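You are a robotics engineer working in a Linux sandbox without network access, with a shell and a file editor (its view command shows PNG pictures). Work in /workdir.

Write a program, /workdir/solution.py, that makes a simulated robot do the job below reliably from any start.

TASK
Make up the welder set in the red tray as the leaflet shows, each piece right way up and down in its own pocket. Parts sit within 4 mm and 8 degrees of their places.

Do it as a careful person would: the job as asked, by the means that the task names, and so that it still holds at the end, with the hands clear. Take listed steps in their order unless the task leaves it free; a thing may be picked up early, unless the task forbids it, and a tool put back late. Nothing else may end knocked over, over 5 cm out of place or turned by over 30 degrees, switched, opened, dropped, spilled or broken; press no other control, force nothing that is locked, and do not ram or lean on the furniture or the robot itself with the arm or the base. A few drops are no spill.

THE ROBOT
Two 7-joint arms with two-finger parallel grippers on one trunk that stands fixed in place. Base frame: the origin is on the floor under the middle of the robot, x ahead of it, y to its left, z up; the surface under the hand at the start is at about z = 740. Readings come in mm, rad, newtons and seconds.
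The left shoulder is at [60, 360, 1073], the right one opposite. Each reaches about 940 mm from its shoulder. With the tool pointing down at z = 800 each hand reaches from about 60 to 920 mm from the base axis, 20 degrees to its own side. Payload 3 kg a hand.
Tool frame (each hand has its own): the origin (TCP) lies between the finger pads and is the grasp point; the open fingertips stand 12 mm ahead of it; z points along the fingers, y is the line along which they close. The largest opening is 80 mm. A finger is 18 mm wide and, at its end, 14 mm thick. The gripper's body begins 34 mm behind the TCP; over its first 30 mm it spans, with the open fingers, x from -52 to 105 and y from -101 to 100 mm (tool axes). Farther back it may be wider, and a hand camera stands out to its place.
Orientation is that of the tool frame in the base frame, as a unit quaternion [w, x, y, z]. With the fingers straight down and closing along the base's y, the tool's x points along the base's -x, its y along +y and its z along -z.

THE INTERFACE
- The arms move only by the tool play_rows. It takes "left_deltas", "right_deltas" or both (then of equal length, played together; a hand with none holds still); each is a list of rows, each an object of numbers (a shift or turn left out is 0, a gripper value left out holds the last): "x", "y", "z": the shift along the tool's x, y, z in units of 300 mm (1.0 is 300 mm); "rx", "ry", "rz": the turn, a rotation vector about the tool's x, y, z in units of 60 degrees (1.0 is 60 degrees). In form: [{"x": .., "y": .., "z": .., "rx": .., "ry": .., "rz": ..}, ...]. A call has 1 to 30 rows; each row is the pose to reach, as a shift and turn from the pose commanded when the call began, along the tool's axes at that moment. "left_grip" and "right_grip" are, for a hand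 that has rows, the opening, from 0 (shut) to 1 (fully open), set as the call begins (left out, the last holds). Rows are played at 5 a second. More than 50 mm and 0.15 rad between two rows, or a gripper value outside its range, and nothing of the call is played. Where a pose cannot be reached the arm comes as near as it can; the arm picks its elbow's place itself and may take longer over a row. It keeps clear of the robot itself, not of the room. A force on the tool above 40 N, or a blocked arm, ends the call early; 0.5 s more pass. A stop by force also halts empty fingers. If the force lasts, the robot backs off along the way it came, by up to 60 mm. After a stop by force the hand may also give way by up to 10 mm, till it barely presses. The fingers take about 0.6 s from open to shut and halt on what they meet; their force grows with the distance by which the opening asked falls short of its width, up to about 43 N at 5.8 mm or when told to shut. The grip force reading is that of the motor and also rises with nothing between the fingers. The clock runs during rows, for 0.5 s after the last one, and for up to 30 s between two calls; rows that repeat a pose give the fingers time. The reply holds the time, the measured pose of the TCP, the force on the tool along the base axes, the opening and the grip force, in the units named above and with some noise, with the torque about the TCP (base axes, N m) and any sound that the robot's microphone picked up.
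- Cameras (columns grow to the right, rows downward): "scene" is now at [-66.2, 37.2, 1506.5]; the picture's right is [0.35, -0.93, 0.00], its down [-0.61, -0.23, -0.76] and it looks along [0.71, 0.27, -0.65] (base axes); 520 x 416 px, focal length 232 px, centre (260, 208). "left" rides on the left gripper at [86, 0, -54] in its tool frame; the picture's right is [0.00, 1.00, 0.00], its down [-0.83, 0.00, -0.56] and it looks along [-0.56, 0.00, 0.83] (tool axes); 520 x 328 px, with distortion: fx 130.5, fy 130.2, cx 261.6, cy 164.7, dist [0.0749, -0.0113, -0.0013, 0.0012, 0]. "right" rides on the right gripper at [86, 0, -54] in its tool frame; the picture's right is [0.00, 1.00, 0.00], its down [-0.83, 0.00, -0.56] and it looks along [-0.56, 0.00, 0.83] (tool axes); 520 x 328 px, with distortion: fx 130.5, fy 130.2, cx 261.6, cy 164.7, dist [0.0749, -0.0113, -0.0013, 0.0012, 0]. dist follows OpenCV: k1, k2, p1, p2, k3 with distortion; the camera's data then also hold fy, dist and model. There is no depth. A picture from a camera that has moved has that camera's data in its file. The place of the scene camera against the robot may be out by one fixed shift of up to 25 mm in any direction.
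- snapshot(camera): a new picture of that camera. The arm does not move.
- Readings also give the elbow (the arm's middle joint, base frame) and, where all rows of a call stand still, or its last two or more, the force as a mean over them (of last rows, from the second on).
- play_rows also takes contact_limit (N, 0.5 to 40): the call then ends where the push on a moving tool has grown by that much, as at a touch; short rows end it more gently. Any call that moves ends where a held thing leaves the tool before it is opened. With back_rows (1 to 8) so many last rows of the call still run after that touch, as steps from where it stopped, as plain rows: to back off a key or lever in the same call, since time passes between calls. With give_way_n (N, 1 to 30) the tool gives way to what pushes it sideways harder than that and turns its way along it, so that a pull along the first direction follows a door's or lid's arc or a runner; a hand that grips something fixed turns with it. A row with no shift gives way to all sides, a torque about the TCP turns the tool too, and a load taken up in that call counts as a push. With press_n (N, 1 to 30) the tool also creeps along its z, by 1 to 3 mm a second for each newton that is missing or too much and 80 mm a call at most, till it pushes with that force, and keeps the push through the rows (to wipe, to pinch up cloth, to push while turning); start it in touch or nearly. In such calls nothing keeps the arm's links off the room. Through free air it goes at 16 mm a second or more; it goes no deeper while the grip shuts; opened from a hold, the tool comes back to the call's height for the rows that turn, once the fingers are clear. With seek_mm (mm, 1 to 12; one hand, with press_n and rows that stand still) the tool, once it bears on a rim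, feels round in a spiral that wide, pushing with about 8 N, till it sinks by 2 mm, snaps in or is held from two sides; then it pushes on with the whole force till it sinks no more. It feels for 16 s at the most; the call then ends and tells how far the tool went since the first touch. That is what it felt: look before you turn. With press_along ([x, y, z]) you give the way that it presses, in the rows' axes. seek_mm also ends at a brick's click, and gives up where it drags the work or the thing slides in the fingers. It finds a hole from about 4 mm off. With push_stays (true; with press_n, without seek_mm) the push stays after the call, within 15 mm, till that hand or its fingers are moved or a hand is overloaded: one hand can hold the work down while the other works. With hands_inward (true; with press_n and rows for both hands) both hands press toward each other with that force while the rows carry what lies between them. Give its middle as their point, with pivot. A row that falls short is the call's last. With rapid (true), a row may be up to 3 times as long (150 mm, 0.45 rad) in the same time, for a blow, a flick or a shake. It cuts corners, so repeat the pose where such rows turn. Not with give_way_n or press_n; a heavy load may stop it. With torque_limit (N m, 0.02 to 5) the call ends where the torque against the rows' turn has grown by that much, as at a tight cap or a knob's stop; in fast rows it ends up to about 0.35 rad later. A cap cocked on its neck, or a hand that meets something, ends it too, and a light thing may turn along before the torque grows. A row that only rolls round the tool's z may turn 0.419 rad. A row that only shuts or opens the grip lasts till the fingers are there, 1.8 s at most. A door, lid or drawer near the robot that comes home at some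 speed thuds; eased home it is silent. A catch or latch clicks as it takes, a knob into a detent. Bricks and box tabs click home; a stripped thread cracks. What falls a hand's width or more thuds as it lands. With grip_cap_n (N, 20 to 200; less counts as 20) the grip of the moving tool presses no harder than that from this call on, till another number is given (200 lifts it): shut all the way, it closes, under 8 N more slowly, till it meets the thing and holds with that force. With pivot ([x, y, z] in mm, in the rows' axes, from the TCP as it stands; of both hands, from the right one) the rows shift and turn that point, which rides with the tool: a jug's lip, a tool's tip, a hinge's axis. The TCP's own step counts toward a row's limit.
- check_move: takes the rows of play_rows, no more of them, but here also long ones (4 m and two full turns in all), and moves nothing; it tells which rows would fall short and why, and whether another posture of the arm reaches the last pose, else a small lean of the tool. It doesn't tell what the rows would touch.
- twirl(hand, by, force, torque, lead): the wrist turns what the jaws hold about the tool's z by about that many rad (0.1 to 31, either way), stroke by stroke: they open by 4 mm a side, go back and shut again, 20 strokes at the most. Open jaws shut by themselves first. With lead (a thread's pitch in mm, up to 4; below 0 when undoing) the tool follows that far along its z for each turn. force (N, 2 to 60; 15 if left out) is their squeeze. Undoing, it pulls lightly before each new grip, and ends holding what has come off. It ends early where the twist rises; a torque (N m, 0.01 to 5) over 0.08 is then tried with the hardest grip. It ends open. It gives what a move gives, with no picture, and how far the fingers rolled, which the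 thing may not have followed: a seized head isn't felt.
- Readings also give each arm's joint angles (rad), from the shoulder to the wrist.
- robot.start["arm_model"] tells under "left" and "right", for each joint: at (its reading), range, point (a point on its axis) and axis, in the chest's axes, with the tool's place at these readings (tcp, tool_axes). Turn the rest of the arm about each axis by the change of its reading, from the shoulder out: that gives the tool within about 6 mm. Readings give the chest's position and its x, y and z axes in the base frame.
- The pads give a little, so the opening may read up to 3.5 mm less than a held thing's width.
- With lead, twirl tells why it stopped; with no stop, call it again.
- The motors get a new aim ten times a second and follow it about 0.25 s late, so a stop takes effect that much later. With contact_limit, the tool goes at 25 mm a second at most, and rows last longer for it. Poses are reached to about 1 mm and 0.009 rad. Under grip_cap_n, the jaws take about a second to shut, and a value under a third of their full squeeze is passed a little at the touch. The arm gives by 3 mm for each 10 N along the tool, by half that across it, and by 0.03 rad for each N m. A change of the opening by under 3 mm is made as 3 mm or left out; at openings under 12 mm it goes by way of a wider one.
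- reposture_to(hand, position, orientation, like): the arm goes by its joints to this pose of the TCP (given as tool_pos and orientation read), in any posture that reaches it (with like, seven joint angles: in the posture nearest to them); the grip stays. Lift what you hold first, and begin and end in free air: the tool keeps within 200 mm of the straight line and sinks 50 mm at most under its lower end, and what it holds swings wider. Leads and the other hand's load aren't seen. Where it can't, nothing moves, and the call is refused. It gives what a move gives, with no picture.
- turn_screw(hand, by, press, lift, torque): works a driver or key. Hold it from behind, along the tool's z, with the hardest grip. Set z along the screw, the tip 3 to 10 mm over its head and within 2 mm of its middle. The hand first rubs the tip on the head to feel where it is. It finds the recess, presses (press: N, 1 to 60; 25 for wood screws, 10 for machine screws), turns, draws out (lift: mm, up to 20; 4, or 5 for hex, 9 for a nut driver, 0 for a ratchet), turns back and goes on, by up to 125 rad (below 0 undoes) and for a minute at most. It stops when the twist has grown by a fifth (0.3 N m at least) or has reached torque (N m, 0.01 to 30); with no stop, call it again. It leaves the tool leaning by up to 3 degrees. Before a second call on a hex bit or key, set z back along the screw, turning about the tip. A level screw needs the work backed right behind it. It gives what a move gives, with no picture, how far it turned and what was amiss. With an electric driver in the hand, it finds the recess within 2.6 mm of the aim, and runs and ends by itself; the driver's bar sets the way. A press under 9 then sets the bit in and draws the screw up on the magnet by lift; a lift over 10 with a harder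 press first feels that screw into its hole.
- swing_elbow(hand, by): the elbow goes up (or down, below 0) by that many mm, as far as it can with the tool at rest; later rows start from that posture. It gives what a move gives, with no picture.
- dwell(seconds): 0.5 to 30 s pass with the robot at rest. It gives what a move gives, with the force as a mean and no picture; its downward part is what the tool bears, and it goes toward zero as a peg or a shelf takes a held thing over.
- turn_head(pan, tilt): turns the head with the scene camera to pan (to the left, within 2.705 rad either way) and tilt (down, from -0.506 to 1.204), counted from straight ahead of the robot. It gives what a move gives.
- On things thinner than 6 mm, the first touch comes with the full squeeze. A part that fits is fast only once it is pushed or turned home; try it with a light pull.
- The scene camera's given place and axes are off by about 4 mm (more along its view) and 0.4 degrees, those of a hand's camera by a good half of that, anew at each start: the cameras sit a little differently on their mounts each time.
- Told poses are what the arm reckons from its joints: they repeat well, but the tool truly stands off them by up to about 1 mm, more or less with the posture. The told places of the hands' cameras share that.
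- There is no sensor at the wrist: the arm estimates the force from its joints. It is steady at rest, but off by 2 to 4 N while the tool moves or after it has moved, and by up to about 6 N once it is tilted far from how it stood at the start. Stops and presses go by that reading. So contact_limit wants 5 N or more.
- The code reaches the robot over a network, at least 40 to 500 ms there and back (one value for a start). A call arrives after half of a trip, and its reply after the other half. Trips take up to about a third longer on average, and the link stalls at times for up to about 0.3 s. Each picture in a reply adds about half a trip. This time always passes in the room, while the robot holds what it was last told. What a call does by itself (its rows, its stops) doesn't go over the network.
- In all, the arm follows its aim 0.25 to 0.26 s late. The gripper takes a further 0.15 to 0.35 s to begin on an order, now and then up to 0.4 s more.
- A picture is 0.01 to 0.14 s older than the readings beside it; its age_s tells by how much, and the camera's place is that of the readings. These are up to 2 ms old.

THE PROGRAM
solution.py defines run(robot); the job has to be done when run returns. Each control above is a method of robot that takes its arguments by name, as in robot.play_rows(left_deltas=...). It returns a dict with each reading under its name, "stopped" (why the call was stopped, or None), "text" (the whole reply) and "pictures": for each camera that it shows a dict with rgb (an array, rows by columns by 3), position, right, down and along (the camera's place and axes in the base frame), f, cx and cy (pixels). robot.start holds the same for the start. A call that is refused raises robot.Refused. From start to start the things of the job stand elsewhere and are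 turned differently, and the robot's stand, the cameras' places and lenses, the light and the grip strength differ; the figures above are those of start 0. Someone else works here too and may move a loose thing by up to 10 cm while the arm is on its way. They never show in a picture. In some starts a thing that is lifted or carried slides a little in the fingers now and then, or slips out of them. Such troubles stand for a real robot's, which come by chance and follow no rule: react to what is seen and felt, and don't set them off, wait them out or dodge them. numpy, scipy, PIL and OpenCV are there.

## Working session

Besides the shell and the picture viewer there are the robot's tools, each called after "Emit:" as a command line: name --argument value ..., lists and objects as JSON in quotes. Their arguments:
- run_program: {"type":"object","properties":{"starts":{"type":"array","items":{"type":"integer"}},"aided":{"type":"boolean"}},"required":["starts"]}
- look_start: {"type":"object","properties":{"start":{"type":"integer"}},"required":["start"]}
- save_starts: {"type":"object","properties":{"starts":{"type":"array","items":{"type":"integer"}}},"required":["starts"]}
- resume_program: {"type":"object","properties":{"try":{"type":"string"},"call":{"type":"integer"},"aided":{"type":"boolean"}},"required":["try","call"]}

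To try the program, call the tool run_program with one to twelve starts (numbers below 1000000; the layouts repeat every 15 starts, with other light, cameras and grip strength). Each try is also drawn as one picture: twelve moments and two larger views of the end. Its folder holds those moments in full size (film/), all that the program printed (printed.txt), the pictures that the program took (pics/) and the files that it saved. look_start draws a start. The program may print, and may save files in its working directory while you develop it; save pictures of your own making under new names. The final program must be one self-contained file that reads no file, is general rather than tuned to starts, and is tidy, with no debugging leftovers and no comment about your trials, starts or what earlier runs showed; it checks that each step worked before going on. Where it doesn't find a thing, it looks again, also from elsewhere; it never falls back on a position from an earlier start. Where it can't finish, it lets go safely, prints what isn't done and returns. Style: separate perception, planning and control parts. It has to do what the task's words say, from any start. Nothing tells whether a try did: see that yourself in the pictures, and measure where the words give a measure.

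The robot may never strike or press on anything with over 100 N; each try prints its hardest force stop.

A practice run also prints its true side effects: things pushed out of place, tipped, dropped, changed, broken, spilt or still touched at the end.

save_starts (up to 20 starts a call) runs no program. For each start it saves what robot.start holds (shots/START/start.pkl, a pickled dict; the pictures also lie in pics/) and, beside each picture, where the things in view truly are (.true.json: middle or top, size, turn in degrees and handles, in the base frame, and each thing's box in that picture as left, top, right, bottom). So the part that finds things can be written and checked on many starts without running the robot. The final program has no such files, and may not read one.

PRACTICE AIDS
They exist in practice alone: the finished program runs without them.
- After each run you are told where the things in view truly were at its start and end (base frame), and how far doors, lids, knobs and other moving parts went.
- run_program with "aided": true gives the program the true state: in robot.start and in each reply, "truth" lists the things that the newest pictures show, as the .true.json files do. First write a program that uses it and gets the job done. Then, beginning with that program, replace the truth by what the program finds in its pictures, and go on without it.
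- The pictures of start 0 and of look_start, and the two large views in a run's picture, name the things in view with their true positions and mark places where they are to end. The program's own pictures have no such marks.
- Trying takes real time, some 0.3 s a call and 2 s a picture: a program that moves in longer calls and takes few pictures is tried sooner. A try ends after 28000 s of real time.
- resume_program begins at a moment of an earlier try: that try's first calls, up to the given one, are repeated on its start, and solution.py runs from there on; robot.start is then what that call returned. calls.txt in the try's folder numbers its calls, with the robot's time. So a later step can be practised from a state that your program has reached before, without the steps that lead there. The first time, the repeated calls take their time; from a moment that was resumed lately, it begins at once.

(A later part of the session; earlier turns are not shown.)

```bash
cd /workdir; cat src/25_find.py src/26_stray.py src/27_check.py
```

```text
# ======================================================================================
# Perception, 2: finding things, and mapping what else stands on the table
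# ======================================================================================

CELL = 3.0
GRID_ORIGIN = np.array([150.0, -330.0])
GRID_SHAPE = (300, 490)
GRID = GRID_ORIGIN + CELL * np.stack(np.indices(GRID_SHAPE), -1)
TALLEST = 280.0


def cells_of(points):
    """Indices into the table's grid."""
    cells = np.clip((points[:, :2] - GRID_ORIGIN) / CELL + 0.5, 0, np.array(GRID_SHAPE) - 1)
    return tuple(cells.astype(int).T)


def footprint(bodies, origin=GRID_ORIGIN, size=GRID_SHAPE):
    """The cells under convex bodies."""
    mask = np.zeros(size, np.uint8)
    for body in bodies:
        corners = ((body[:, :2] - origin) / CELL * 16)[:, ::-1].round().astype(np.int32)
        cv2.fillConvexPoly(mask, cv2.convexHull(corners), 1, shift=4)
    return mask > 0


def widen(mask, by):
    return cv2.distanceTransform(np.uint8(~mask), cv2.DIST_L2, 5) * CELL <= by


def table_colour(views):
    """The commonest colour in front of the arm."""
    points = np.array([(x, y, TABLE_Z) for x in range(300, 760, 10) for y in range(0, 900, 10)])
    return np.median(np.vstack([view.read(view.rgb, points[view.sees(points)])
                                for view in views]), axis=0)


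def evidence(views, colour, z):
    """For each cell, how well the views agree (up to 1) that there is this colour at height z.

    It is negative where they see through to the table or the tray.
    """
    points = np.c_[GRID.reshape(-1, 2), np.full(GRID[..., 0].size, z)]
    labels = np.array([view.read(view.labels, points) for view in views])
    wanted = labels == COLOURS.index(colour)
    through = labels == COLOURS.index("table")
    if colour not in ("red", "paper"):
        through |= labels == COLOURS.index("red")
    votes = (wanted.sum(0) - 1.5 * through.sum(0)) / np.maximum((labels >= 0).sum(0), 1)
    return np.clip(votes, -0.5, 1).reshape(GRID_SHAPE).astype(np.float32)


def candidates(shape, votes, rest, count):
    """The poses at which a shape's footprint best matches the evidence, best first.

    `rest` gives the shape's height and the way up that it lies.
    """
    bodies = [apply(rest, body) for body in shape.outlines[0].bodies]
    radius = np.hypot(*np.vstack(bodies).T[:2]).max()
    half = int(radius / CELL) + 6
    period = shape.period if abs(rest[2, 2]) > 0.9 else 2 * np.pi
    peaks = []
    for yaw in np.linspace(0, period, int(period * radius / 9) + 1, endpoint=False):
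        inside = footprint([apply(turn(z=yaw), body) for body in bodies], -half * CELL,
                           (2 * half + 1,) * 2)
        ring = widen(inside, 13) & ~widen(inside, 3)
        match = (cv2.filter2D(votes, -1, np.float32(inside / inside.sum()))
                 - cv2.filter2D(votes.clip(0), -1, np.float32(ring / ring.sum())))
        match = cv2.GaussianBlur(match, (0, 0), 1.0)
        tops = np.argwhere((match == cv2.dilate(match, np.ones((7, 7)))) & (match > 0.1))
        peaks += [(match[i, j], shift(*GRID[i, j]) @ turn(z=yaw) @ rest) for i, j in tops]
    poses = []
    for _, pose in sorted(peaks, key=lambda peak: -peak[0]):
        if all(distance(pose, other) > max(radius / 2, 24) or angle_between(pose, other) > 0.7
               for other in poses):
            poses.append(pose)
            if len(poses) == count:
                break
    return poses


def nearest_views(views, pose, count=4):
    point = pose[None, :3, 3]
    showing = [view for view in views if view.sees(point)[0]] or views
    return sorted(showing, key=lambda view: distance(view.pose, pose))[:count]


class World:
    """What is known about the table and the things on it."""

    def __init__(self):
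        self.tray = None
        self.leaflet = None
        self.loose = {}         # the pose of each piece that is found but not in its pocket
        self.lost = {}          # where each piece that has gone astray was last
        self.seated = []
        self.failed_grasps = []
        self.clutter = np.zeros(GRID_SHAPE, np.float32)     # heights of all else
        self.front_edge = GRID_ORIGIN[0]

    @property
    def table(self):
        return self.tray[2, 3]

    def enter(self, piece, pose):
        self.lost.pop(piece, None)
        self.loose[piece] = pose
        self.clutter[widen(footprint(piece.shape.bodies_at(pose)), 15)] = 0

    def lose(self, piece, near):
        self.loose.pop(piece, None)
        self.seated = [other for other in self.seated if other is not piece]
        self.lost[piece] = np.array(near[:3])

    def block(self, bodies, height):
        """Notes that something unknown stands under these bodies."""
        self.clutter = np.maximum(self.clutter, np.float32(height * widen(footprint(bodies), 25)))

    def tick_off(self, piece):
        self.loose.pop(piece, None)
        self.lost.pop(piece, None)
        self.seated.append(piece)

    def bodies(self, but=None):
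        """Those of the leaflet and of the pieces, but for one."""
        poses = {piece: seat(piece, self.tray) for piece in self.seated} | self.loose
        bodies = [] if self.leaflet is None else LEAFLET.bodies_at(self.leaflet)
        return bodies + [body for piece, pose in poses.items() if piece is not but
                         for body in piece.shape.bodies_at(pose)]


class Relief:
    """The heights of the table, the tray with its pockets, and the known things but one."""

    PITCH = CELL / 2
    ORIGIN = GRID_ORIGIN - PITCH / 2

    def __init__(self, world, but=None):
        self.heights = np.full(np.multiply(GRID_SHAPE, 2), world.table, np.float32)
        self.stamp(TRAY.bodies_at(world.tray)[0], np.maximum)
        for rim, depth in POCKETS:
            floor = np.vstack([rim - (0, 0, depth), rim * (1, 1, 0)])
            self.stamp(apply(world.tray, floor), lambda old, new: np.where(new > 0, new, old))
        for body in world.bodies(but):
            self.stamp(body, np.maximum)

    def stamp(self, body, merge):
        (i, j), (k, m) = self.cells(body).min(axis=0), self.cells(body).max(axis=0) + 1
        spots = self.ORIGIN + self.PITCH * np.mgrid[i:k, j:m].reshape(2, -1).T
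        drops = pierce(body, np.c_[spots, np.full(len(spots), 2000.0)], -np.array([UP]))
        self.heights[i:k, j:m] = merge(self.heights[i:k, j:m], 2000 - drops.reshape(k - i, m - j))

    def cells(self, points):
        last = np.array(self.heights.shape) - 1
        return np.clip((points[..., :2] - self.ORIGIN) / self.PITCH + 0.5, 0, last).astype(int)

    def disc(self, radius):
        half = int(radius / self.PITCH)
        return np.uint8(np.hypot(*np.mgrid[-half:half + 1, -half:half + 1]) * self.PITCH <= radius)


def find_tray(views, table, least_score):
    poses = candidates(TRAY, evidence(views, "red", table + 20), shift(z=table), 4)
    fits = [fit_shape(TRAY, nearest_views(views, pose, 6), pose) for pose in poses]
    fits = [fit for fit in fits if fit.score > least_score]
    return max(fits, key=lambda fit: fit.score).pose if fits else None


def find_leaflet(views, tray):
    """The leaflet stands behind the tray and faces the robot."""
    votes = evidence(views, "paper", TABLE_Z + 12)
    votes[np.linalg.norm(GRID - tray[:2, 3], axis=-1) > 560] = -0.5
    poses = candidates(LEAFLET, votes, shift(z=tray[2, 3]), 6)
    poses = [pose if pose[:2, 1] @ pose[:2, 3] > 0 else pose @ turn(z=np.pi) for pose in poses]
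    fits = [fit_shape(LEAFLET, nearest_views(views, pose, 6), pose, reach=8) for pose in poses]
    fits = [fit for fit in fits if fit.score > 0.25 and fit.count > 200]
    return max(fits, key=lambda fit: fit.score).pose if fits else None


TUMBLED = np.array([30, 30, 8, 0.3, 0.3, 0.5])


def rests(piece, tumbled):
    """The ways in which a piece may lie on a level face."""
    turns = [np.eye(4)]
    if tumbled and piece.kind != "marker":
        turns += [turn(y=np.pi / 2), turn(y=np.pi)]
    return [shift(*-apply(way, piece.middle)[:2], -apply(way, piece.corners)[:, 2].min()) @ way
            for way in turns]


def stands_flat(pose):
    return tilt_of(pose) < 1e-4


def levelled(piece, pose, table):
    """The pose without its tilt if the piece is nearly level, and on a face that it is near."""
    if piece.kind == "marker" or not piece.shape.period:
        axis = pose[:3, 1] if piece.kind == "marker" else np.cross(UP, pose[:3, 2])
        pose = spun(piece, pose, axis)
    if abs(pose[2, 2]) < np.cos(max(2.5 / piece.radius, 2 * DEG)):
        return pose
    rest = rests(piece, True)[0 if pose[2, 2] > 0 else -1]
    x, y, z = apply(pose, piece.middle) - apply(rest, piece.middle)
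    z = table if z < table + 4 else table + TRAY_TOP if abs(z - table - TRAY_TOP) < 3.5 else z
    return shift(x, y, z) @ turn(z=yaw_of(pose @ inverse(rest))) @ rest


def spun(piece, pose, axis):
    """The pose, turned about the piece's own axis of symmetry so that its y is along `axis`."""
    if np.linalg.norm(axis) < 1e-6:
        return pose
    y = axis / np.linalg.norm(axis)
    z = pose[:3, 2] if piece.kind != "marker" else UP - y * y[2]
    z = z / np.linalg.norm(z)
    result = shift(*apply(pose, piece.middle))
    result[:3, :3] = np.c_[np.cross(y, z), y, z]
    return result @ shift(*-piece.middle)


def sightings(world, views, pieces, tumbled):
    """For each of some pieces of one kind, its fits wherever something might be that piece."""
    covers = world.bodies()
    tray = footprint(TRAY.bodies_at(world.tray))
    levels = {world.table: ~tray}
    if tumbled:
        levels = {world.table: ~tray | widen(~tray, 9), world.table + TRAY_TOP: widen(tray, 9)}
    height, most = np.mean([piece.middle[2] for piece in pieces]), 2 * len(pieces) + 3
    fits = {piece: [] for piece in pieces}
    for level, region in levels.items():
        votes = evidence(views, pieces[0].shape.outlines[0].colour, level + height)
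        surrounded = ~widen(~widen(votes < -0.4, 75), 72)
        votes[~region | ~surrounded | footprint(covers)] = -0.5
        for piece in pieces:
            for way, rest in enumerate(rests(piece, tumbled)):
                for pose in candidates(piece.shape, votes, shift(z=level) @ rest, most):
                    fit = fit_shape(piece.shape, nearest_views(views, pose), pose,
                                    TUMBLED if tumbled else LYING_FLAT,
                                    frame=shift(*apply(pose, piece.middle)), covers=covers,
                                    floor=level - 1 if level > world.table else -np.inf)
                    fit.score *= min(1, fit.count / 40) * (0.85 if way else 1)
                    if tumbled and world.clutter[cells_of(fit.pose[None, :3, 3])][0] > 0:
                        fit.score -= 0.15
                    fits[piece].append(fit)
    return fits


def find_pieces(world, views, pieces, tumbled=False):
    """Enters those of the pieces that the views show; each thing seen is one piece at most."""
    for kind in ("welder", "tape", "marker", "stand", "die"):
        group = [piece for piece in pieces if piece.kind == kind and piece not in world.loose]
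        if not group:
            continue
        spots, best = [], {}
        for row, (piece, fits) in enumerate(sightings(world, views, group, tumbled).items()):
            for fit in sorted(fits, key=lambda fit: -fit.score):
                middle = apply(fit.pose, piece.middle)
                if all(np.linalg.norm(middle - spot) > 22 for spot in spots):
                    spots.append(middle)
                column = np.linalg.norm(np.array(spots) - middle, axis=1).argmin()
                best.setdefault((row, column), fit)
        scores = np.zeros((len(group), len(spots)))
        for index, fit in best.items():
            scores[index] = max(fit.score - 0.42, 0)
        for row, column in zip(*linear_sum_assignment(-scores)):
            if scores[row, column] > 0:
                world.enter(group[row], levelled(group[row], best[row, column].pose, world.table))


def shadow(view, points, z):
    """Where the lines of sight through points meet the level z."""
    eye = view.pose[:3, 3]
    return eye[:2] + view.flatten(points)[0] * (eye[2] - z)


def map_clutter(world, views):
    """Enters the heights at which no view sees through, away from the known things.

    Such a place counts if it is joined to the table or hides bare table from two views.
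    """
    def solid(cells, height):
        points = np.c_[GRID[cells], np.full(cells.sum(), world.table + height)]
        found = cells.copy()
        found[cells] = ~np.any([view.read(view.bare, points) for view in views], axis=0)
        return found

    known = world.bodies() + TRAY.bodies_at(world.tray)
    unknown = ~widen(footprint(known), 15)
    standing = solid(unknown, 3)
    in_sight = [~widen(footprint([shadow(view, body, world.table) for body in known]) | standing, 9)
                for view in views]
    heights = np.zeros(GRID_SHAPE, np.float32)
    for height in np.r_[3:40:4, 40:TALLEST:12]:
        cells = solid(unknown if height < 70 else standing, height)
        standing &= cells
        points = np.c_[GRID[cells], np.full(cells.sum(), world.table + height)]
        witnesses = np.sum([view.sees(points) & bare[cells_of(shadow(view, points, world.table))]
                            for view, bare in zip(views, in_sight)], axis=0)
        cells[cells] = witnesses >= 2
        heights[cells | standing] = height + (4 if height < 40 else 12)
    edge = np.argmax((heights == 0).mean(axis=1) > 0.4)
    heights[:edge + 8] = 0
    world.clutter, world.front_edge = ndimage.grey_opening(heights, (2, 2)), GRID[edge, 0, 0]


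# ======================================================================================
# Perception, 3: finding a piece that has gone astray, however it lies
# ======================================================================================

class Traces:
    """What some views show of a colour that the known things do not account for."""

    def __init__(self, world, views, colour):
        self.world, self.views, self.relief = world, views, Relief(world)
        self.ground = cv2.erode(self.relief.heights, self.relief.disc(3.0))
        self.images = [self.weigh(view, colour) for view in views]

    def weigh(self, view, colour):
        """Each pixel's say on points above the tray's top, and on those that it may hide."""
        known = ndimage.binary_dilation(view.cover(self.world.bodies()))
        mine = ndimage.binary_closing(view.labels == COLOURS.index(colour), iterations=2)
        past = view.clear & ~mine & ~known
        say = (mine & ~known) - cv2.distanceTransform(np.uint8(past), cv2.DIST_L2, 3).clip(0, 5)
        return np.dstack([say, np.where(view.labels == COLOURS.index("red"), 0, say)])

    def support(self, points):
        """How well points agree, up to 1, with being on such a thing."""
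        flat = points.reshape(-1, 3)
        says = np.mean([view.read(image, flat) for view, image in zip(self.views, self.images)], 0)
        sunk = self.ground[tuple(self.relief.cells(flat).T)] - flat[:, 2] - 1.5
        low = flat[:, 2] < self.world.table + TRAY_TOP + 1
        return (np.where(low, says[:, 1], says[:, 0]) - sunk.clip(0, 10)).reshape(points.shape[:-1])

    def heaps(self, spot, size):
        """The middles of the things of about this size near a spot, likeliest first."""
        ranges = np.linalg.norm(GRID - spot[:2], axis=-1)
        near = (ranges < 260) & (GRID[..., 0] > self.world.front_edge + 10)
        levels = self.world.table + np.arange(5, 90, 6)
        mass = np.zeros(GRID_SHAPE + levels.shape, np.float32)
        for index, z in enumerate(levels):
            mass[near, index] = self.support(np.c_[GRID[near], np.full(near.sum(), z)]).clip(0) ** 2
        mass = cv2.GaussianBlur(mass, (0, 0), 0.4 * size / CELL)
        total = mass.sum(axis=-1) * np.where(self.world.clutter > 0, 0.3, 1)
        peaks = (total == ndimage.maximum_filter(total, 9)) & (total > 0.1)
        peaks = sorted(map(tuple, np.argwhere(peaks)), key=lambda at: (ranges[at] + 150) / total[at])
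        return [np.r_[GRID[at], np.average(levels, weights=mass[at])] for at in peaks]


@lru_cache(maxsize=None)
def probe_points(piece):
    """Points spread over the main bodies of a piece."""
    bodies, dice = piece.shape.outlines[0].bodies, np.random.default_rng(0)
    sizes = np.array([ConvexHull(body).area for body in bodies])
    points = []
    for body, count in zip(bodies, (64 * sizes / sizes.sum()).astype(int) + 1):
        a, b = dice.choice(body, count), dice.choice(body, count)
        points.append(a + (b - a) * dice.uniform(-0.5, 0.5, (count, 1)).clip(0))
    return np.vstack(points)


def rough_poses(traces, piece, heap):
    """Poses about a heap in which a piece covers the traces well, best first."""
    dice = np.random.default_rng(0)
    centre = probe_points(piece).mean(axis=0)
    probes = probe_points(piece) - centre

    def merit(turns, places):
        points = probes @ turns.as_matrix().transpose(0, 2, 1) + places[:, None]
        return traces.support(points).mean(axis=1)

    turns = Rotation.from_quat(dice.normal(size=(6000, 4)) * (
        (0.15, 0.15, 1, 1) if piece.kind == "welder" else 1))
    places = heap + dice.normal(size=(6000, 3)) * (3 + np.array([0.1, 0.1, 0.03]) * piece.radius)
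    best = np.argsort(-merit(turns, places))[:160]
    turns, places, rows = turns[best], places[best], np.arange(len(best))
    for stride in np.geomspace(6, 1, 14):
        steps = dice.normal(size=(8, len(rows), 6)) * stride * (np.arange(8) > 0)[:, None, None]
        steps = steps.reshape(-1, 6)
        turns = turns[np.tile(rows, 8)] * Rotation.from_rotvec(steps[:, 3:] / spans_of(probes))
        places = np.tile(places, (8, 1)) + 0.6 * steps[:, :3]
        merits = merit(turns, places)
        best = merits.reshape(8, -1).argmax(axis=0) * len(rows) + rows
        turns, places, merits = turns[best], places[best], merits[best]
    return (posed(turns.as_matrix(), places) @ shift(*-centre))[np.argsort(-merits)]


def spans_of(points):
    """How far points lie from each axis."""
    squares = points ** 2
    return 1.5 * np.sqrt((squares.sum(axis=1, keepdims=True) - squares).mean(axis=0))


def alike(piece, a, b):
    """Whether a piece looks much the same in two poses."""
    cosines = np.diag(a[:3, :3].T @ b[:3, :3])
    cosines = np.array([abs(cosines[1]) if piece.shape.period else 1,
                        cosines[2] if piece.kind != "marker" else 1])
    return (cosines.min() > np.cos(25 * DEG)
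            and np.linalg.norm(apply(a, piece.middle) - apply(b, piece.middle)) < 9)


def locate(traces, piece, heap):
    """The fits of a piece to what lies at a heap."""
    world, poses = traces.world, []
    for pose in rough_poses(traces, piece, heap):
        if len(poses) < 8 and not any(alike(piece, pose, other) for other in poses):
            poses.append(pose)
    poses += [pose @ shift(*piece.middle) @ turn(y=np.pi) @ shift(*-piece.middle)
              for pose in poses[:2] if not piece.shape.period]
    return [fit_shape(piece.shape, traces.views, pose, np.array([8, 8, 8, 0.3, 0.3, 0.3]), 4.0,
                      shift(*apply(pose, piece.middle)), world.bodies()) for pose in poses]


# ======================================================================================
# Perception, 3: close looks that check a step
# ======================================================================================

def refit(view, piece, pose, covers, reach=8.0):
    """Fits a piece that rests as before, but may have been pushed along."""
    turns = bool(piece.shape.period or abs(pose[2, 2]) < 0.99)
    return fit_shape(piece.shape, [view], pose, LYING_FLAT * (1, 1, 1, 1, 1, turns), reach,
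                     shift(*apply(pose, piece.middle)), covers)


def identify(world, view, piece):
    """The loose piece that fits best where this one is thought to be, and its fit."""
    pose, covers = world.loose[piece], world.bodies(piece)
    fits = {other: refit(view, other, pose, covers) for other in world.loose
            if other is piece or (other.kind == piece.kind and stands_flat(pose))}
    return max(fits.items(), key=lambda item: item[1].score + 0.15 * (item[0] is piece))


def has_gone(view, piece, pose):
    """Whether the view shows bare table where a piece should be."""
    cores = [0.6 * body[::2] + 0.4 * body.mean(axis=0) for body in piece.shape.outlines[0].bodies]
    points = apply(pose, np.vstack(cores))
    points = points[view.sees(points) & (view.ranges(points) < 330)]
    return len(points) > 5 and view.read(view.bare, points).mean() > 0.45


def notice_changes(world, views):
    for piece, pose in list(world.loose.items()):
        if any(has_gone(view, piece, pose) for view in views):
            world.lose(piece, pose[:3, 3])


def follow_tray(world, views, covers=()):
    """Finds where the tray has slid or been moved to; tells whether the views showed it."""
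    fit = fit_shape(TRAY, views, world.tray, reach=4.0, covers=world.bodies() + list(covers))
    if fit.count < 100:
        return False
    pose = fit.pose if fit.score > 0.33 else find_tray(views, world.table, 0.33)
    if pose is not None:
        world.tray = pose
    return pose is not None


def is_seated(world, views, piece):
    """Whether the views show a piece level and right down in its pocket."""
    pose = seat(piece, world.tray)
    fits = [fit_shape(piece.shape, views, way, np.array([0.3, 0.3, 8, 0.05, 0.05, 0.003]), 4.0,
                      covers=world.bodies(piece), floor=world.table + TRAY_TOP + 1)
            for way in (pose, shift(z=piece.depth / 2) @ pose)]
    fit = max(fits, key=lambda fit: fit.score)
    errors = apply(fit.pose, piece.corners) - apply(pose, piece.corners)
    x, y, z = errors.mean(axis=0)
    return (fit.score > 0.35 and np.hypot(x, y) < 3 and -4.5 < z < 3
            and errors[:, 2].max() < max(4.0, 0.4 * piece.depth))


def surface_points(view, piece, held):
    """The points of a held piece that the view shows, in the tool's frame."""
    bodies = [apply(held, body) for body in piece.shape.outlines[0].bodies]
    mask = view.cover([apply(view.tool, body) for body in bodies])
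    eye = inverse(view.tool) @ view.pose
    rays = view.rays[ndimage.binary_erosion(mask & view.clear)] @ eye[:3, :3].T
    rays = rays[::len(rays) // 1200 + 1]
    depths = np.min([pierce(body, eye[None, :3, 3], rays) for body in bodies], axis=0)
    return eye[:3, 3] + (rays * depths[:, None])[np.isfinite(depths)]


def texture(view, piece, point_sets):
    """The fine pattern of light and dark at each set of points, as a unit vector."""
    mix = CONTRAST[piece.shape.outlines[0].colour]
    image = np.float32(view.rgb / view.camera.table_colour @ mix)
    relief = np.tanh((image - cv2.GaussianBlur(image, (0, 0), 2.0)) / 0.05)
    pixels = np.float32([view.project(points) for points in point_sets])
    values = cv2.remap(relief, pixels, None, cv2.INTER_LINEAR)
    values -= values.mean(axis=1, keepdims=True)
    return values / (np.linalg.norm(values, axis=1, keepdims=True) + 1e-9)


def slide_between(before, after, piece, held):
    """How a held piece has sunk and swung between the pads, in the tool's frame; None if not."""
    points = surface_points(before, piece, held)
    pattern = texture(before, piece, [apply(before.tool, points)])[0]
    sags, swings = np.array(list(product(np.arange(0, 15, 0.5), np.arange(-24, 25, 2) * DEG))).T
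    slides = [shift(*-sag * after.tool[2, :3]) @ turn(y=swing) for sag, swing in zip(sags, swings)]
    matches = texture(after, piece, [apply(after.tool @ way, points) for way in slides]) @ pattern
    best = np.argmax(matches - 0.1 * (sags > 1) - 0.13 * (swings != 0) - 0.2 * abs(swings))
    return slides[best] if sags[best] > 1 or swings[best] else None
```

```bash
cd /workdir; cat src/30_plan.py src/40_control.py
```

```text
# ======================================================================================
# Planning, 1: what the arm reaches and what the hand clears
# ======================================================================================

SHOULDER = np.array([60.0, 360.0, 1073.0])
HUB = np.array([500.0, 360.0])          # the middle of easy reach
FINGERS_DOWN = np.diag([-1.0, 1.0, -1.0])
EASY_HEADING = -50 * DEG                # middle of the wrist's range, from straight outward
FULL_OPENING = 80.0
FINGERTIP = 12.0
RELEASE_GAP = 4.5


def easy_heading(positions):
    outward = positions[..., :2] - SHOULDER[:2]
    return np.arctan2(outward[..., 1], outward[..., 0]) + EASY_HEADING


def stances_of(poses):
    """Tool poses as x, y, z, heading, roll and lean; a lean above 0 raises the camera."""
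    turns = Rotation.from_matrix(poses[..., :3, :3] @ FINGERS_DOWN)
    quaternions = turns.as_quat()
    easy = easy_heading(poses[..., :3, 3])
    headings = easy + wrap(2 * np.arctan2(quaternions[..., 2], quaternions[..., 3]) - easy)
    tilts = (Rotation.from_rotvec(-headings[..., None] * UP) * turns).as_rotvec()
    return np.concatenate([poses[..., :3, 3], headings[..., None], tilts[..., :2]], axis=-1)


def poses_of(stances):
    stances = np.asarray(stances, float)
    tilts = Rotation.from_rotvec(stances[..., [4, 5, 5]] * (1, 1, 0))
    turns = Rotation.from_rotvec(stances[..., 3:4] * UP) * tilts
    return posed(turns.as_matrix() @ FINGERS_DOWN, stances[..., :3])


OUT_OF_BOUNDS = 1000.0


def ramp(values, easy, limit):
    """A cost that rises from 0 to 4 between two values, and is out of bounds beyond."""
    share = (values - easy) / (limit - easy)
    return np.where(share > 1, OUT_OF_BOUNDS * share, 4 * np.maximum(share, 0) ** 2)


def strain(poses):
    """The cost of tool poses to the arm: its stretch, its fold and the twist of its wrist."""
    stances, axes = stances_of(poses), poses[:, :3, 2]
    flange = poses[:, :3, 3] - 207 * axes - SHOULDER
    outward = flange - axes * np.sum(flange * axes, axis=1, keepdims=True)
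    wrist = flange - 88 * outward / np.linalg.norm(outward, axis=1, keepdims=True)
    span = np.linalg.norm(wrist, axis=1)
    return (ramp(span, 680, 712) + ramp(span, 270, 228)
            + ramp(abs(stances[:, 3] - easy_heading(stances)), 100 * DEG, 146 * DEG)
            + ramp(wrist[:, 2] + SHOULDER[2] - TABLE_Z, 130, 85))


def awkwardness(poses):
    """The cost of holding the hand at a slant, more so with the camera underneath."""
    rolls, leans = stances_of(poses)[:, 4:].T
    return np.hypot(rolls, leans) / (7 * DEG) + np.maximum(-leans, 0) / (12 * DEG)


def shell(xs, ys, zs, spacing):
    """Points on the faces of a box."""
    axes = [np.linspace(*ends, int(np.ceil(abs(ends[1] - ends[0]) / spacing)) + 1)
            for ends in (xs, ys, zs)]
    points = box(*axes)
    return points[np.any((points == points.min(axis=0)) | (points == points.max(axis=0)), axis=1)]


@lru_cache(maxsize=64)
def hand_points(opening):
    """Points all over the fingers, and a little outside the rest of the hand."""
    finger = np.vstack([shell((-9.5, 9.5), (0, thickness), (z, z), 9.6) for z, thickness in
                        ((FINGERTIP, 14), (4, 14), (-4, 14), (-12, 20), (-21, 26))])
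    finger += (0, opening / 2, 0)
    wrist = [circle(54, z, corners=18) for z in (-130, -165, -200, -235)]
    return np.vstack([finger, finger * (1, -1, 1), *wrist,
                      shell((-25, 25), (-105, 105), (-31, -31), 13),
                      shell((-36, 36), (-112, 106), (-70, -112), 21),
                      shell((-57, -30), (-21, 21), (-40, -85), 16),
                      shell((40, 112), (-17, 17), (-45, -90), 18),
                      shell((-76, -40), (40, 76), (-110, -170), 20)]).astype(np.float32)


@lru_cache(maxsize=None)
def load_points(piece):
    """Points of a piece that may touch something when it is carried or set down."""
    half = int(piece.radius / CELL) + 2
    cells = np.argwhere(footprint(piece.shape.bodies, -half * CELL, (2 * half + 1,) * 2))
    sole = (cells[np.all(cells % 3 == 0, axis=1)] - half) * CELL
    return np.vstack([np.pad(sole, ((0, 0), (0, 1))), piece.corners[::3] if len(piece.corners) > 90
                      else piece.corners])


class Obstacles(Relief):
    """The heights that the hand has to stay above, with a narrow, a fair and a wide berth."""

    BERTHS = (2.5, 5.5, 9.5)
    COSTS = np.array([6.0, 2.0, 0.0])[:, None]
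    HEADROOM = 2.5

    def __init__(self, world, but=None):
        super().__init__(world, but)
        clutter = np.kron(world.clutter, np.ones((2, 2))) + world.table
        heights = np.float32(np.maximum(self.heights, clutter))
        self.fields = np.array([cv2.dilate(heights, self.disc(berth)) for berth in self.BERTHS])

    def lifts(self, poses, points):
        """For each berth, how far each pose has to rise for the points that ride on it to clear."""
        placed = np.float32(points) @ np.float32(poses[:, :3, :3]).transpose(0, 2, 1)
        placed += np.float32(poses[:, None, :3, 3])
        i, j = np.moveaxis(self.cells(placed), -1, 0)
        return np.max(self.fields[:, i, j] - placed[..., 2], axis=-1) + self.HEADROOM


DETOURS = [np.r_[x, y, 0, 0, 0, 0] for x, y in (
    (0, 0), (-60, 0), (-130, 0), (-220, 0), (-50, 50), (-50, -50), (-110, 110), (-110, -110))]


def plan_route(obstacles, start, goal, points, clearance, least):
    """Stances from one tool pose to another: straight up, across, and straight down.

    The points that ride on the tool cross at the height `least` or above.
    """
    first, last = stances_of(np.array([start, goal]))
    least -= min((points @ pose[2, :3]).min() for pose in (start, goal))
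    routes = []
    for out, back in product(DETOURS, repeat=2):
        corners = np.array([first, first + out, last + back, last])
        path = np.vstack([np.linspace(a, b, int(max(abs(b - a) / (9, 9, 40, 0.06, 0.06, 0.06))) + 2)
                          for a, b in zip(corners, corners[1:])])
        levels = np.max(path[:, 2] + obstacles.lifts(poses_of(path), points), axis=1) + clearance
        detour = np.linalg.norm(out) + np.linalg.norm(back)
        for level, berth_cost in zip(levels.clip(least), obstacles.COSTS[:, 0]):
            floor = np.r_[-np.inf, -np.inf, level, -np.inf, -np.inf, -np.inf]
            effort = strain(poses_of(np.maximum(path[::3], floor))).max()
            cost = 2 * berth_cost + level / 10 + detour / 50 + effort / 20
            routes.append((cost, [*np.maximum(corners, floor), last]))
    return min(routes, key=lambda route: route[0])[1]


def plan_outlook(obstacles, spot, twist, height, points):
    """A tool pose for a picture of a spot, with the wrist turned so far from its middle."""
    spots = np.linspace(spot[:2], HUB, 20)
    poses = poses_of([(*place, TABLE_Z + height, easy_heading(place) + twist, 0, 0)
                      for place in spots])
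    blocked = obstacles.lifts(poses, points)[-1] > -20
    offsets = np.linalg.norm(spots - spot[:2], axis=1)
    return poses[np.argmin(blocked * OUT_OF_BOUNDS + strain(poses) + offsets / 15)]


# ======================================================================================
# Planning, 2: how to take a piece, and how to put it down
# ======================================================================================

@dataclass
class Grasp:
    tool: np.ndarray
    opening: float
    held: np.ndarray        # the piece's pose in the tool's frame once the fingers have shut
    cost: float


@dataclass
class Placing:
    goal: np.ndarray        # the piece's pose once it is down
    drop: float             # how far above that the fingers have to stop
    cost: float


def grasp_choices(piece, rough):
    """Rows of swerve, spin, pitch, roll and offset.

    A rough grasp is not square to the piece: it gains reach, but only serves to move it.
    """
    is_round = not piece.shape.period
    swerves = (0, 15, -15, 30, -30, 45, -45) if rough and not is_round else (0,)
    spins = range(0, 360, 15) if is_round else (90, 270)
    rolls = (0, 8, -8, 16, -16, 23, -23) if rough else (0,)
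    offsets = np.unique(piece.leeway * np.linspace(-1, 1, 5))
    choices = product(swerves, spins, range(-180, 180, 5), rolls, offsets)
    return np.array(list(choices)) * (DEG, DEG, DEG, DEG, 1)


def plan_grasps(world, piece, obstacles, others, rough):
    """All ways to take a piece, cheapest first; `others` are the obstacles without it."""
    pose, choices = world.loose[piece], grasp_choices(piece, rough)
    swerves = Rotation.from_rotvec(choices[:, :1] * UP).as_matrix()
    axes = swerves @ pose[:3, :3] @ Rotation.from_euler("ZYX", choices[:, 1:4]).as_matrix()
    axes = axes @ FINGERS_DOWN
    grip = piece.grip if pose[2, 2] > -0.5 else piece.middle
    pivots = apply(pose, grip + choices[:, 4:] * (0, 1, 0))
    tools = posed(axes, pivots + (piece.bite - FINGERTIP) * axes[:, :, 2])
    turned = posed(swerves, pivots - np.einsum("nij,nj->ni", swerves, pivots)) @ pose
    if not piece.shape.period:
        turned = turned @ posed(Rotation.from_rotvec(choices[:, 1:2] * UP).as_matrix(), 0 * pivots)
    costs = (strain(tools) + awkwardness(tools)
             + abs(choices) @ (1 / (8 * DEG), 0, 0, 1 / (3 * DEG), 1 / 10))
    costs[axes[:, 2, 2] > -np.cos(56 * DEG)] = OUT_OF_BOUNDS
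    for failed in world.failed_grasps:
        costs += 4 * ((np.linalg.norm(tools[:, :3, 3] - failed[:3, 3], axis=1) < 15)
                      & (np.einsum("nij,ij->n", axes, failed[:3, :3]) > 2.8))
    upright = pose[2, 2] > 0.9
    spare = piece.top - piece.grip[2] if upright else 0
    bites = spare - piece.bite * axes[:, 2, 2] + abs(axes[:, 2, :2]) @ (5.5, -piece.width / 2)
    good_bite = min(spare + piece.bite, 14)
    corners = piece.grip[2] + piece.bite * axes[:, 2, 2] - 9.5 * abs(axes[:, 2, 0])
    least_lifts = np.maximum(piece.ledge * upright - corners, -6 if rough else 0)
    grasps = []
    for swerve, (gap, gap_cost) in product(np.unique(choices[:, 0]), ((11, 0), (6.5, 1))):
        opening = round(piece.width / np.cos(swerve) + 19 * np.tan(abs(swerve)) + 2 * gap)
        chosen = np.flatnonzero((choices[:, 0] == swerve) & (costs < OUT_OF_BOUNDS))
        if opening > FULL_OPENING + 1 or not len(chosen):
            continue
        opening = min(opening, FULL_OPENING)
        lifts = obstacles.lifts(tools[chosen], hand_points(opening)).clip(least_lifts[chosen])
        totals = (costs[chosen] + gap_cost + obstacles.COSTS + lifts.clip(0) / 4
                  + ramp(bites[chosen] - lifts, good_bite, 3))
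        if swerve:
            totals += OUT_OF_BOUNDS * (others.lifts(turned[chosen], load_points(piece)) > 4)
        for column, (index, berth) in enumerate(zip(chosen, totals.argmin(axis=0))):
            if totals[berth, column] < OUT_OF_BOUNDS:
                tool = shift(z=lifts[berth, column]) @ tools[index]
                grasps.append(Grasp(tool, opening, inverse(tool) @ turned[index],
                                    totals[berth, column]))
    return sorted(grasps, key=lambda grasp: grasp.cost)


@dataclass
class Goals:
    """Poses in which a piece may be put down, and what each costs."""
    poses: np.ndarray
    costs: np.ndarray
    most_drop: float


def pocket_goals(world, piece):
    yaws = np.arange(0, 2 * np.pi - 1e-6, piece.shape.period or 15 * DEG)
    poses = np.array([seat(piece, world.tray) @ turn(z=yaw) for yaw in yaws])
    return Goals(poses, np.zeros(len(poses)), piece.depth - 2.5)


def table_goals(world, piece, others, pose):
    """Sets of free places on the table near a pose: upright ones first, then other ways up.

    A piece that is let go at a small tilt rights itself.
    """
    room = CELL * cv2.distanceTransform(np.uint8(others.fields[0, ::2, ::2] < world.table + 2),
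                                        cv2.DIST_L2, 5)
    spots = GRID[::10, ::10].reshape(-1, 2)
    reach = np.linalg.norm(spots - SHOULDER[:2], axis=1)
    spots = spots[(abs(reach - 540) < 160) & (spots[:, 0] > world.front_edge + 80 + piece.radius)]
    costs = (np.linalg.norm(spots - pose[:2, 3], axis=1) / 80
             + np.maximum(min(piece.radius, 60) + 55 - room[cells_of(spots)], 0) / 8)
    yaws = np.array([turn(z=yaw) for yaw in np.arange(0, 360, 15) * DEG])
    places = posed(np.eye(3), np.c_[spots, np.full(len(spots), world.table)])[:, None] @ yaws
    places, costs = places.reshape(-1, 4, 4), np.repeat(costs, len(yaws))
    order = np.argsort(costs, kind="stable")[:2400]
    tilts = np.array([0, 12, -12, 24, -24] if pose[2, 2] < 0.7 else [0]) * DEG
    for rest in rests(piece, pose[2, 2] < 0.7):
        free = order[others.lifts(places[order] @ rest, load_points(piece))[-1] < 4][:96]
        tipped = [turn(y=tilt) @ rest for tilt in tilts]
        tipped = [shift(z=-apply(way, piece.corners)[:, 2].min()) @ way for way in tipped]
        yield Goals(np.concatenate([places[free] @ way for way in tipped]),
                    np.concatenate([costs[free] + abs(tilt) / (5 * DEG) for tilt in tilts]), 5.0)


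def plan_placing(piece, held, goals, others, heading):
    """The cheapest way to put a held piece down at one of the goals, or None."""
    tools = goals.poses @ inverse(held)
    possible = np.flatnonzero(tools[:, 2, 2] < -np.cos(62 * DEG))
    if not len(possible):
        return None
    tools = tools[possible]
    drops = others.lifts(tools, hand_points(round(piece.width + 2 * RELEASE_GAP)))
    costs = (goals.costs[possible] + strain(tools) + awkwardness(tools) / 2 + others.COSTS
             + abs(stances_of(tools)[:, 3] - heading) / (150 * DEG)
             + ramp(drops, -1, goals.most_drop))
    berth, index = np.unravel_index(costs.argmin(), costs.shape)
    if costs[berth, index] >= OUT_OF_BOUNDS:
        return None
    return Placing(goals.poses[possible[index]], drops[berth, index], costs[berth, index])


def cheapest_grasp(piece, grasps, goals, others):
    """The best grasp from which one of the goals can be reached, with the cost of both."""
    best = (np.inf, None)
    for grasp in grasps[:600]:
        if grasp.cost >= best[0]:
            break
        placing = plan_placing(piece, grasp.held, goals, others, stances_of(grasp.tool)[3])
        if placing and grasp.cost + placing.cost < best[0]:
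            best = (grasp.cost + placing.cost, grasp)
    return best


def plan_taking(world, piece, obstacles):
    """A grasp, and whether it is for the pocket; if not, it brings the piece to a handier place."""
    pose, others = world.loose[piece], Obstacles(world, piece)
    cost, direct = np.inf, None
    if stands_flat(pose):
        grasps = plan_grasps(world, piece, obstacles, others, rough=False)
        cost, direct = cheapest_grasp(piece, grasps, pocket_goals(world, piece), others)
    if cost > 13:
        grasps = plan_grasps(world, piece, obstacles, others, rough=True)
        for goals in table_goals(world, piece, others, pose):
            detour, grasp = cheapest_grasp(piece, grasps, goals, others)
            if detour + 5 < cost:
                return grasp, False
    return direct, True


# ======================================================================================
# Control: moving the arm and the gripper
# ======================================================================================

class Setback(Exception):
    """A step did not work, but may when it is tried afresh."""


class Shortfall(Setback):
    """The arm did not get all the way to a pose."""


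def measured_pose(reply, hand):
    w, x, y, z = reply[f"{hand}_orientation"]
    return posed(Rotation.from_quat([x, y, z, w]).as_matrix(), np.array(reply[f"{hand}_tool_pos"]))


def rows_between(start, poses):
    units = np.array([300, 300, 300, 60 * DEG, 60 * DEG, 60 * DEG])
    return [dict(zip(("x", "y", "z", "rx", "ry", "rz"),
                     (twist_of(inverse(start) @ pose) / units).tolist())) for pose in poses]


class Arm:
    """The left arm, with its gripper and camera."""

    READING_NOISE = np.diag([0.4, 0.4, 0.4, 0.005, 0.005, 0.005]) ** 2
    ROW_STEP = np.array([44.0, 0.13])       # mm and rad between rows at full pace

    def __init__(self, robot):
        self.robot, self.reply = robot, robot.start
        self.camera = Camera(inverse(self.pose) @ told_pose(robot.start["pictures"]["left"]))
        self.aim, self.doubt = self.pose, self.READING_NOISE
        self.hold = None                    # the opening at which the fingers hold something

    @property
    def pose(self):
        return measured_pose(self.reply, "left")

    @property
    def opening(self):
        return self.reply["left_opening"]

    def call(self, control, **arguments):
        try:
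            return getattr(self.robot, control)(**arguments)
        except self.robot.Refused as refusal:
            raise Setback(f"a call was refused ({refusal})") from refusal

    def look(self):
        picture = self.call("snapshot", camera="left")["pictures"]["left"]
        return View(picture, self.camera, self.opening)

    def play(self, poses, opening=None, **options):
        """Plays a row for each pose; tells why the call was stopped, if it was."""
        if opening is not None:
            options["left_grip"] = min(opening / FULL_OPENING, 1.0)
        self.reply = self.call("play_rows", left_deltas=rows_between(self.aim, poses), **options)
        self.track(poses[-1])
        stopped = self.reply["stopped"]
        if self.hold is not None:
            if stopped:
                self.reply = self.call("dwell", seconds=0.5)
            if self.opening < 0.6 * self.hold:
                self.grip(self.hold + 2 * RELEASE_GAP)
                raise Setback("it slipped out of the fingers")
        return stopped

    def track(self, target):
        """Filters the readings into the commanded pose, from which the next rows count."""
        carry = np.eye(6)
        carry[:3, 3:] = np.cross(target[:3, 3] - self.aim[:3, 3], np.eye(3))
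        doubt = carry @ self.doubt @ carry.T + self.READING_NOISE / 100
        frame = shift(*target[:3, 3])
        miss = twist_of(inverse(frame) @ self.pose @ inverse(target) @ frame)
        if miss @ np.linalg.solve(doubt + self.READING_NOISE, miss) > 30:
            doubt = doubt + 10 * np.outer(miss, miss)
        gain = doubt @ np.linalg.inv(doubt + self.READING_NOISE)
        self.aim = frame @ step(gain @ miss) @ inverse(frame) @ target
        self.doubt = doubt - gain @ doubt

    def glide(self, stance, opening=None):
        """Moves smoothly through free air to a stance; a raised elbow helps a blocked arm."""
        if not self.reaches(stance, opening):
            self.raise_elbow(0)
            if not self.reaches(stance, opening):
                self.raise_elbow(0)
                raise Shortfall("the arm fell short")

    def reaches(self, stance, opening):
        start = stances_of(self.aim)
        change = stance - start
        lengths = np.array([np.linalg.norm(change[:3]), abs(change[3]) + np.hypot(*change[4:])])
        rows = 1.5 * max(lengths / self.ROW_STEP) * (1 if self.hold is None else 1.3)
        calls = int(rows / 28) + 1
        shares = np.linspace(0, 1, int(rows / calls) + 3)[1:, None]
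        for call in range(calls):
            poses = poses_of(start + change * (call + shares ** 2 * (3 - 2 * shares)) / calls)
            if stopped := self.play(poses, opening):
                raise Setback(f"the arm was {stopped}")
            if distance(self.pose, poses[-1]) > 6 or angle_between(self.pose, poses[-1]) > 0.08:
                return False
        return True

    def move(self, pose, opening=None):
        self.glide(stances_of(pose), opening)

    def rise(self, by):
        self.move(shift(z=by) @ self.aim)

    def travel(self, route, opening=None):
        """Follows a route; the fingers move only once the hand is up at its first stance."""
        for index, stance in enumerate(route):
            change = stance - stances_of(self.aim)
            if np.linalg.norm(change[:3]) > 1 or np.linalg.norm(change[3:]) > 0.01:
                self.glide(stance, opening if index else None)
                self.raise_elbow()
        if opening is not None and abs(self.opening - opening) > 2:
            self.grip(opening)

    def raise_elbow(self, leeway=110):
        """The elbow wanders sideways as the wrist turns, which costs reach and room."""
        outward = (self.aim[:3, 3] - 207 * self.aim[:3, 2] - SHOULDER) * (1, 1, 0)
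        side = np.cross(outward / np.linalg.norm(outward), UP)
        if abs((self.reply["left_elbow"] - SHOULDER) @ side) > leeway:
            self.reply = self.call("swing_elbow", hand="left", by=300)
            self.aim, self.doubt = self.pose, self.READING_NOISE

    def feel(self, pose, limit, row=5.0):
        """Goes slowly to a pose and stops at a touch; tells how far above it the tool is."""
        start, end = stances_of(np.array([self.aim, pose]))
        rows = min(int(distance(self.aim, pose) / row) + 1, 30)
        self.play(poses_of(np.linspace(start, end, rows + 1)[1:]), contact_limit=limit)
        return self.pose[2, 3] - pose[2, 3]

    def seek(self):
        """Feels round for a hole with what the fingers hold, and presses it in."""
        self.play([self.aim] * 3, press_n=10, seek_mm=4, press_along=(-self.aim[2, :3]).tolist())

    def grip(self, opening):
        self.hold = None
        self.play([self.aim], opening)

    def park_right_arm(self):
        start = measured_pose(self.reply, "right")
        goal = posed(FINGERS_DOWN, np.array([350.0, -450.0, 1100.0]))
        twist = twist_of(inverse(start) @ goal)
        poses = [start @ step(twist * share) for share in np.linspace(0, 1, 26)[1:]]
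        self.reply = self.call("play_rows", right_deltas=rows_between(start, poses))
```

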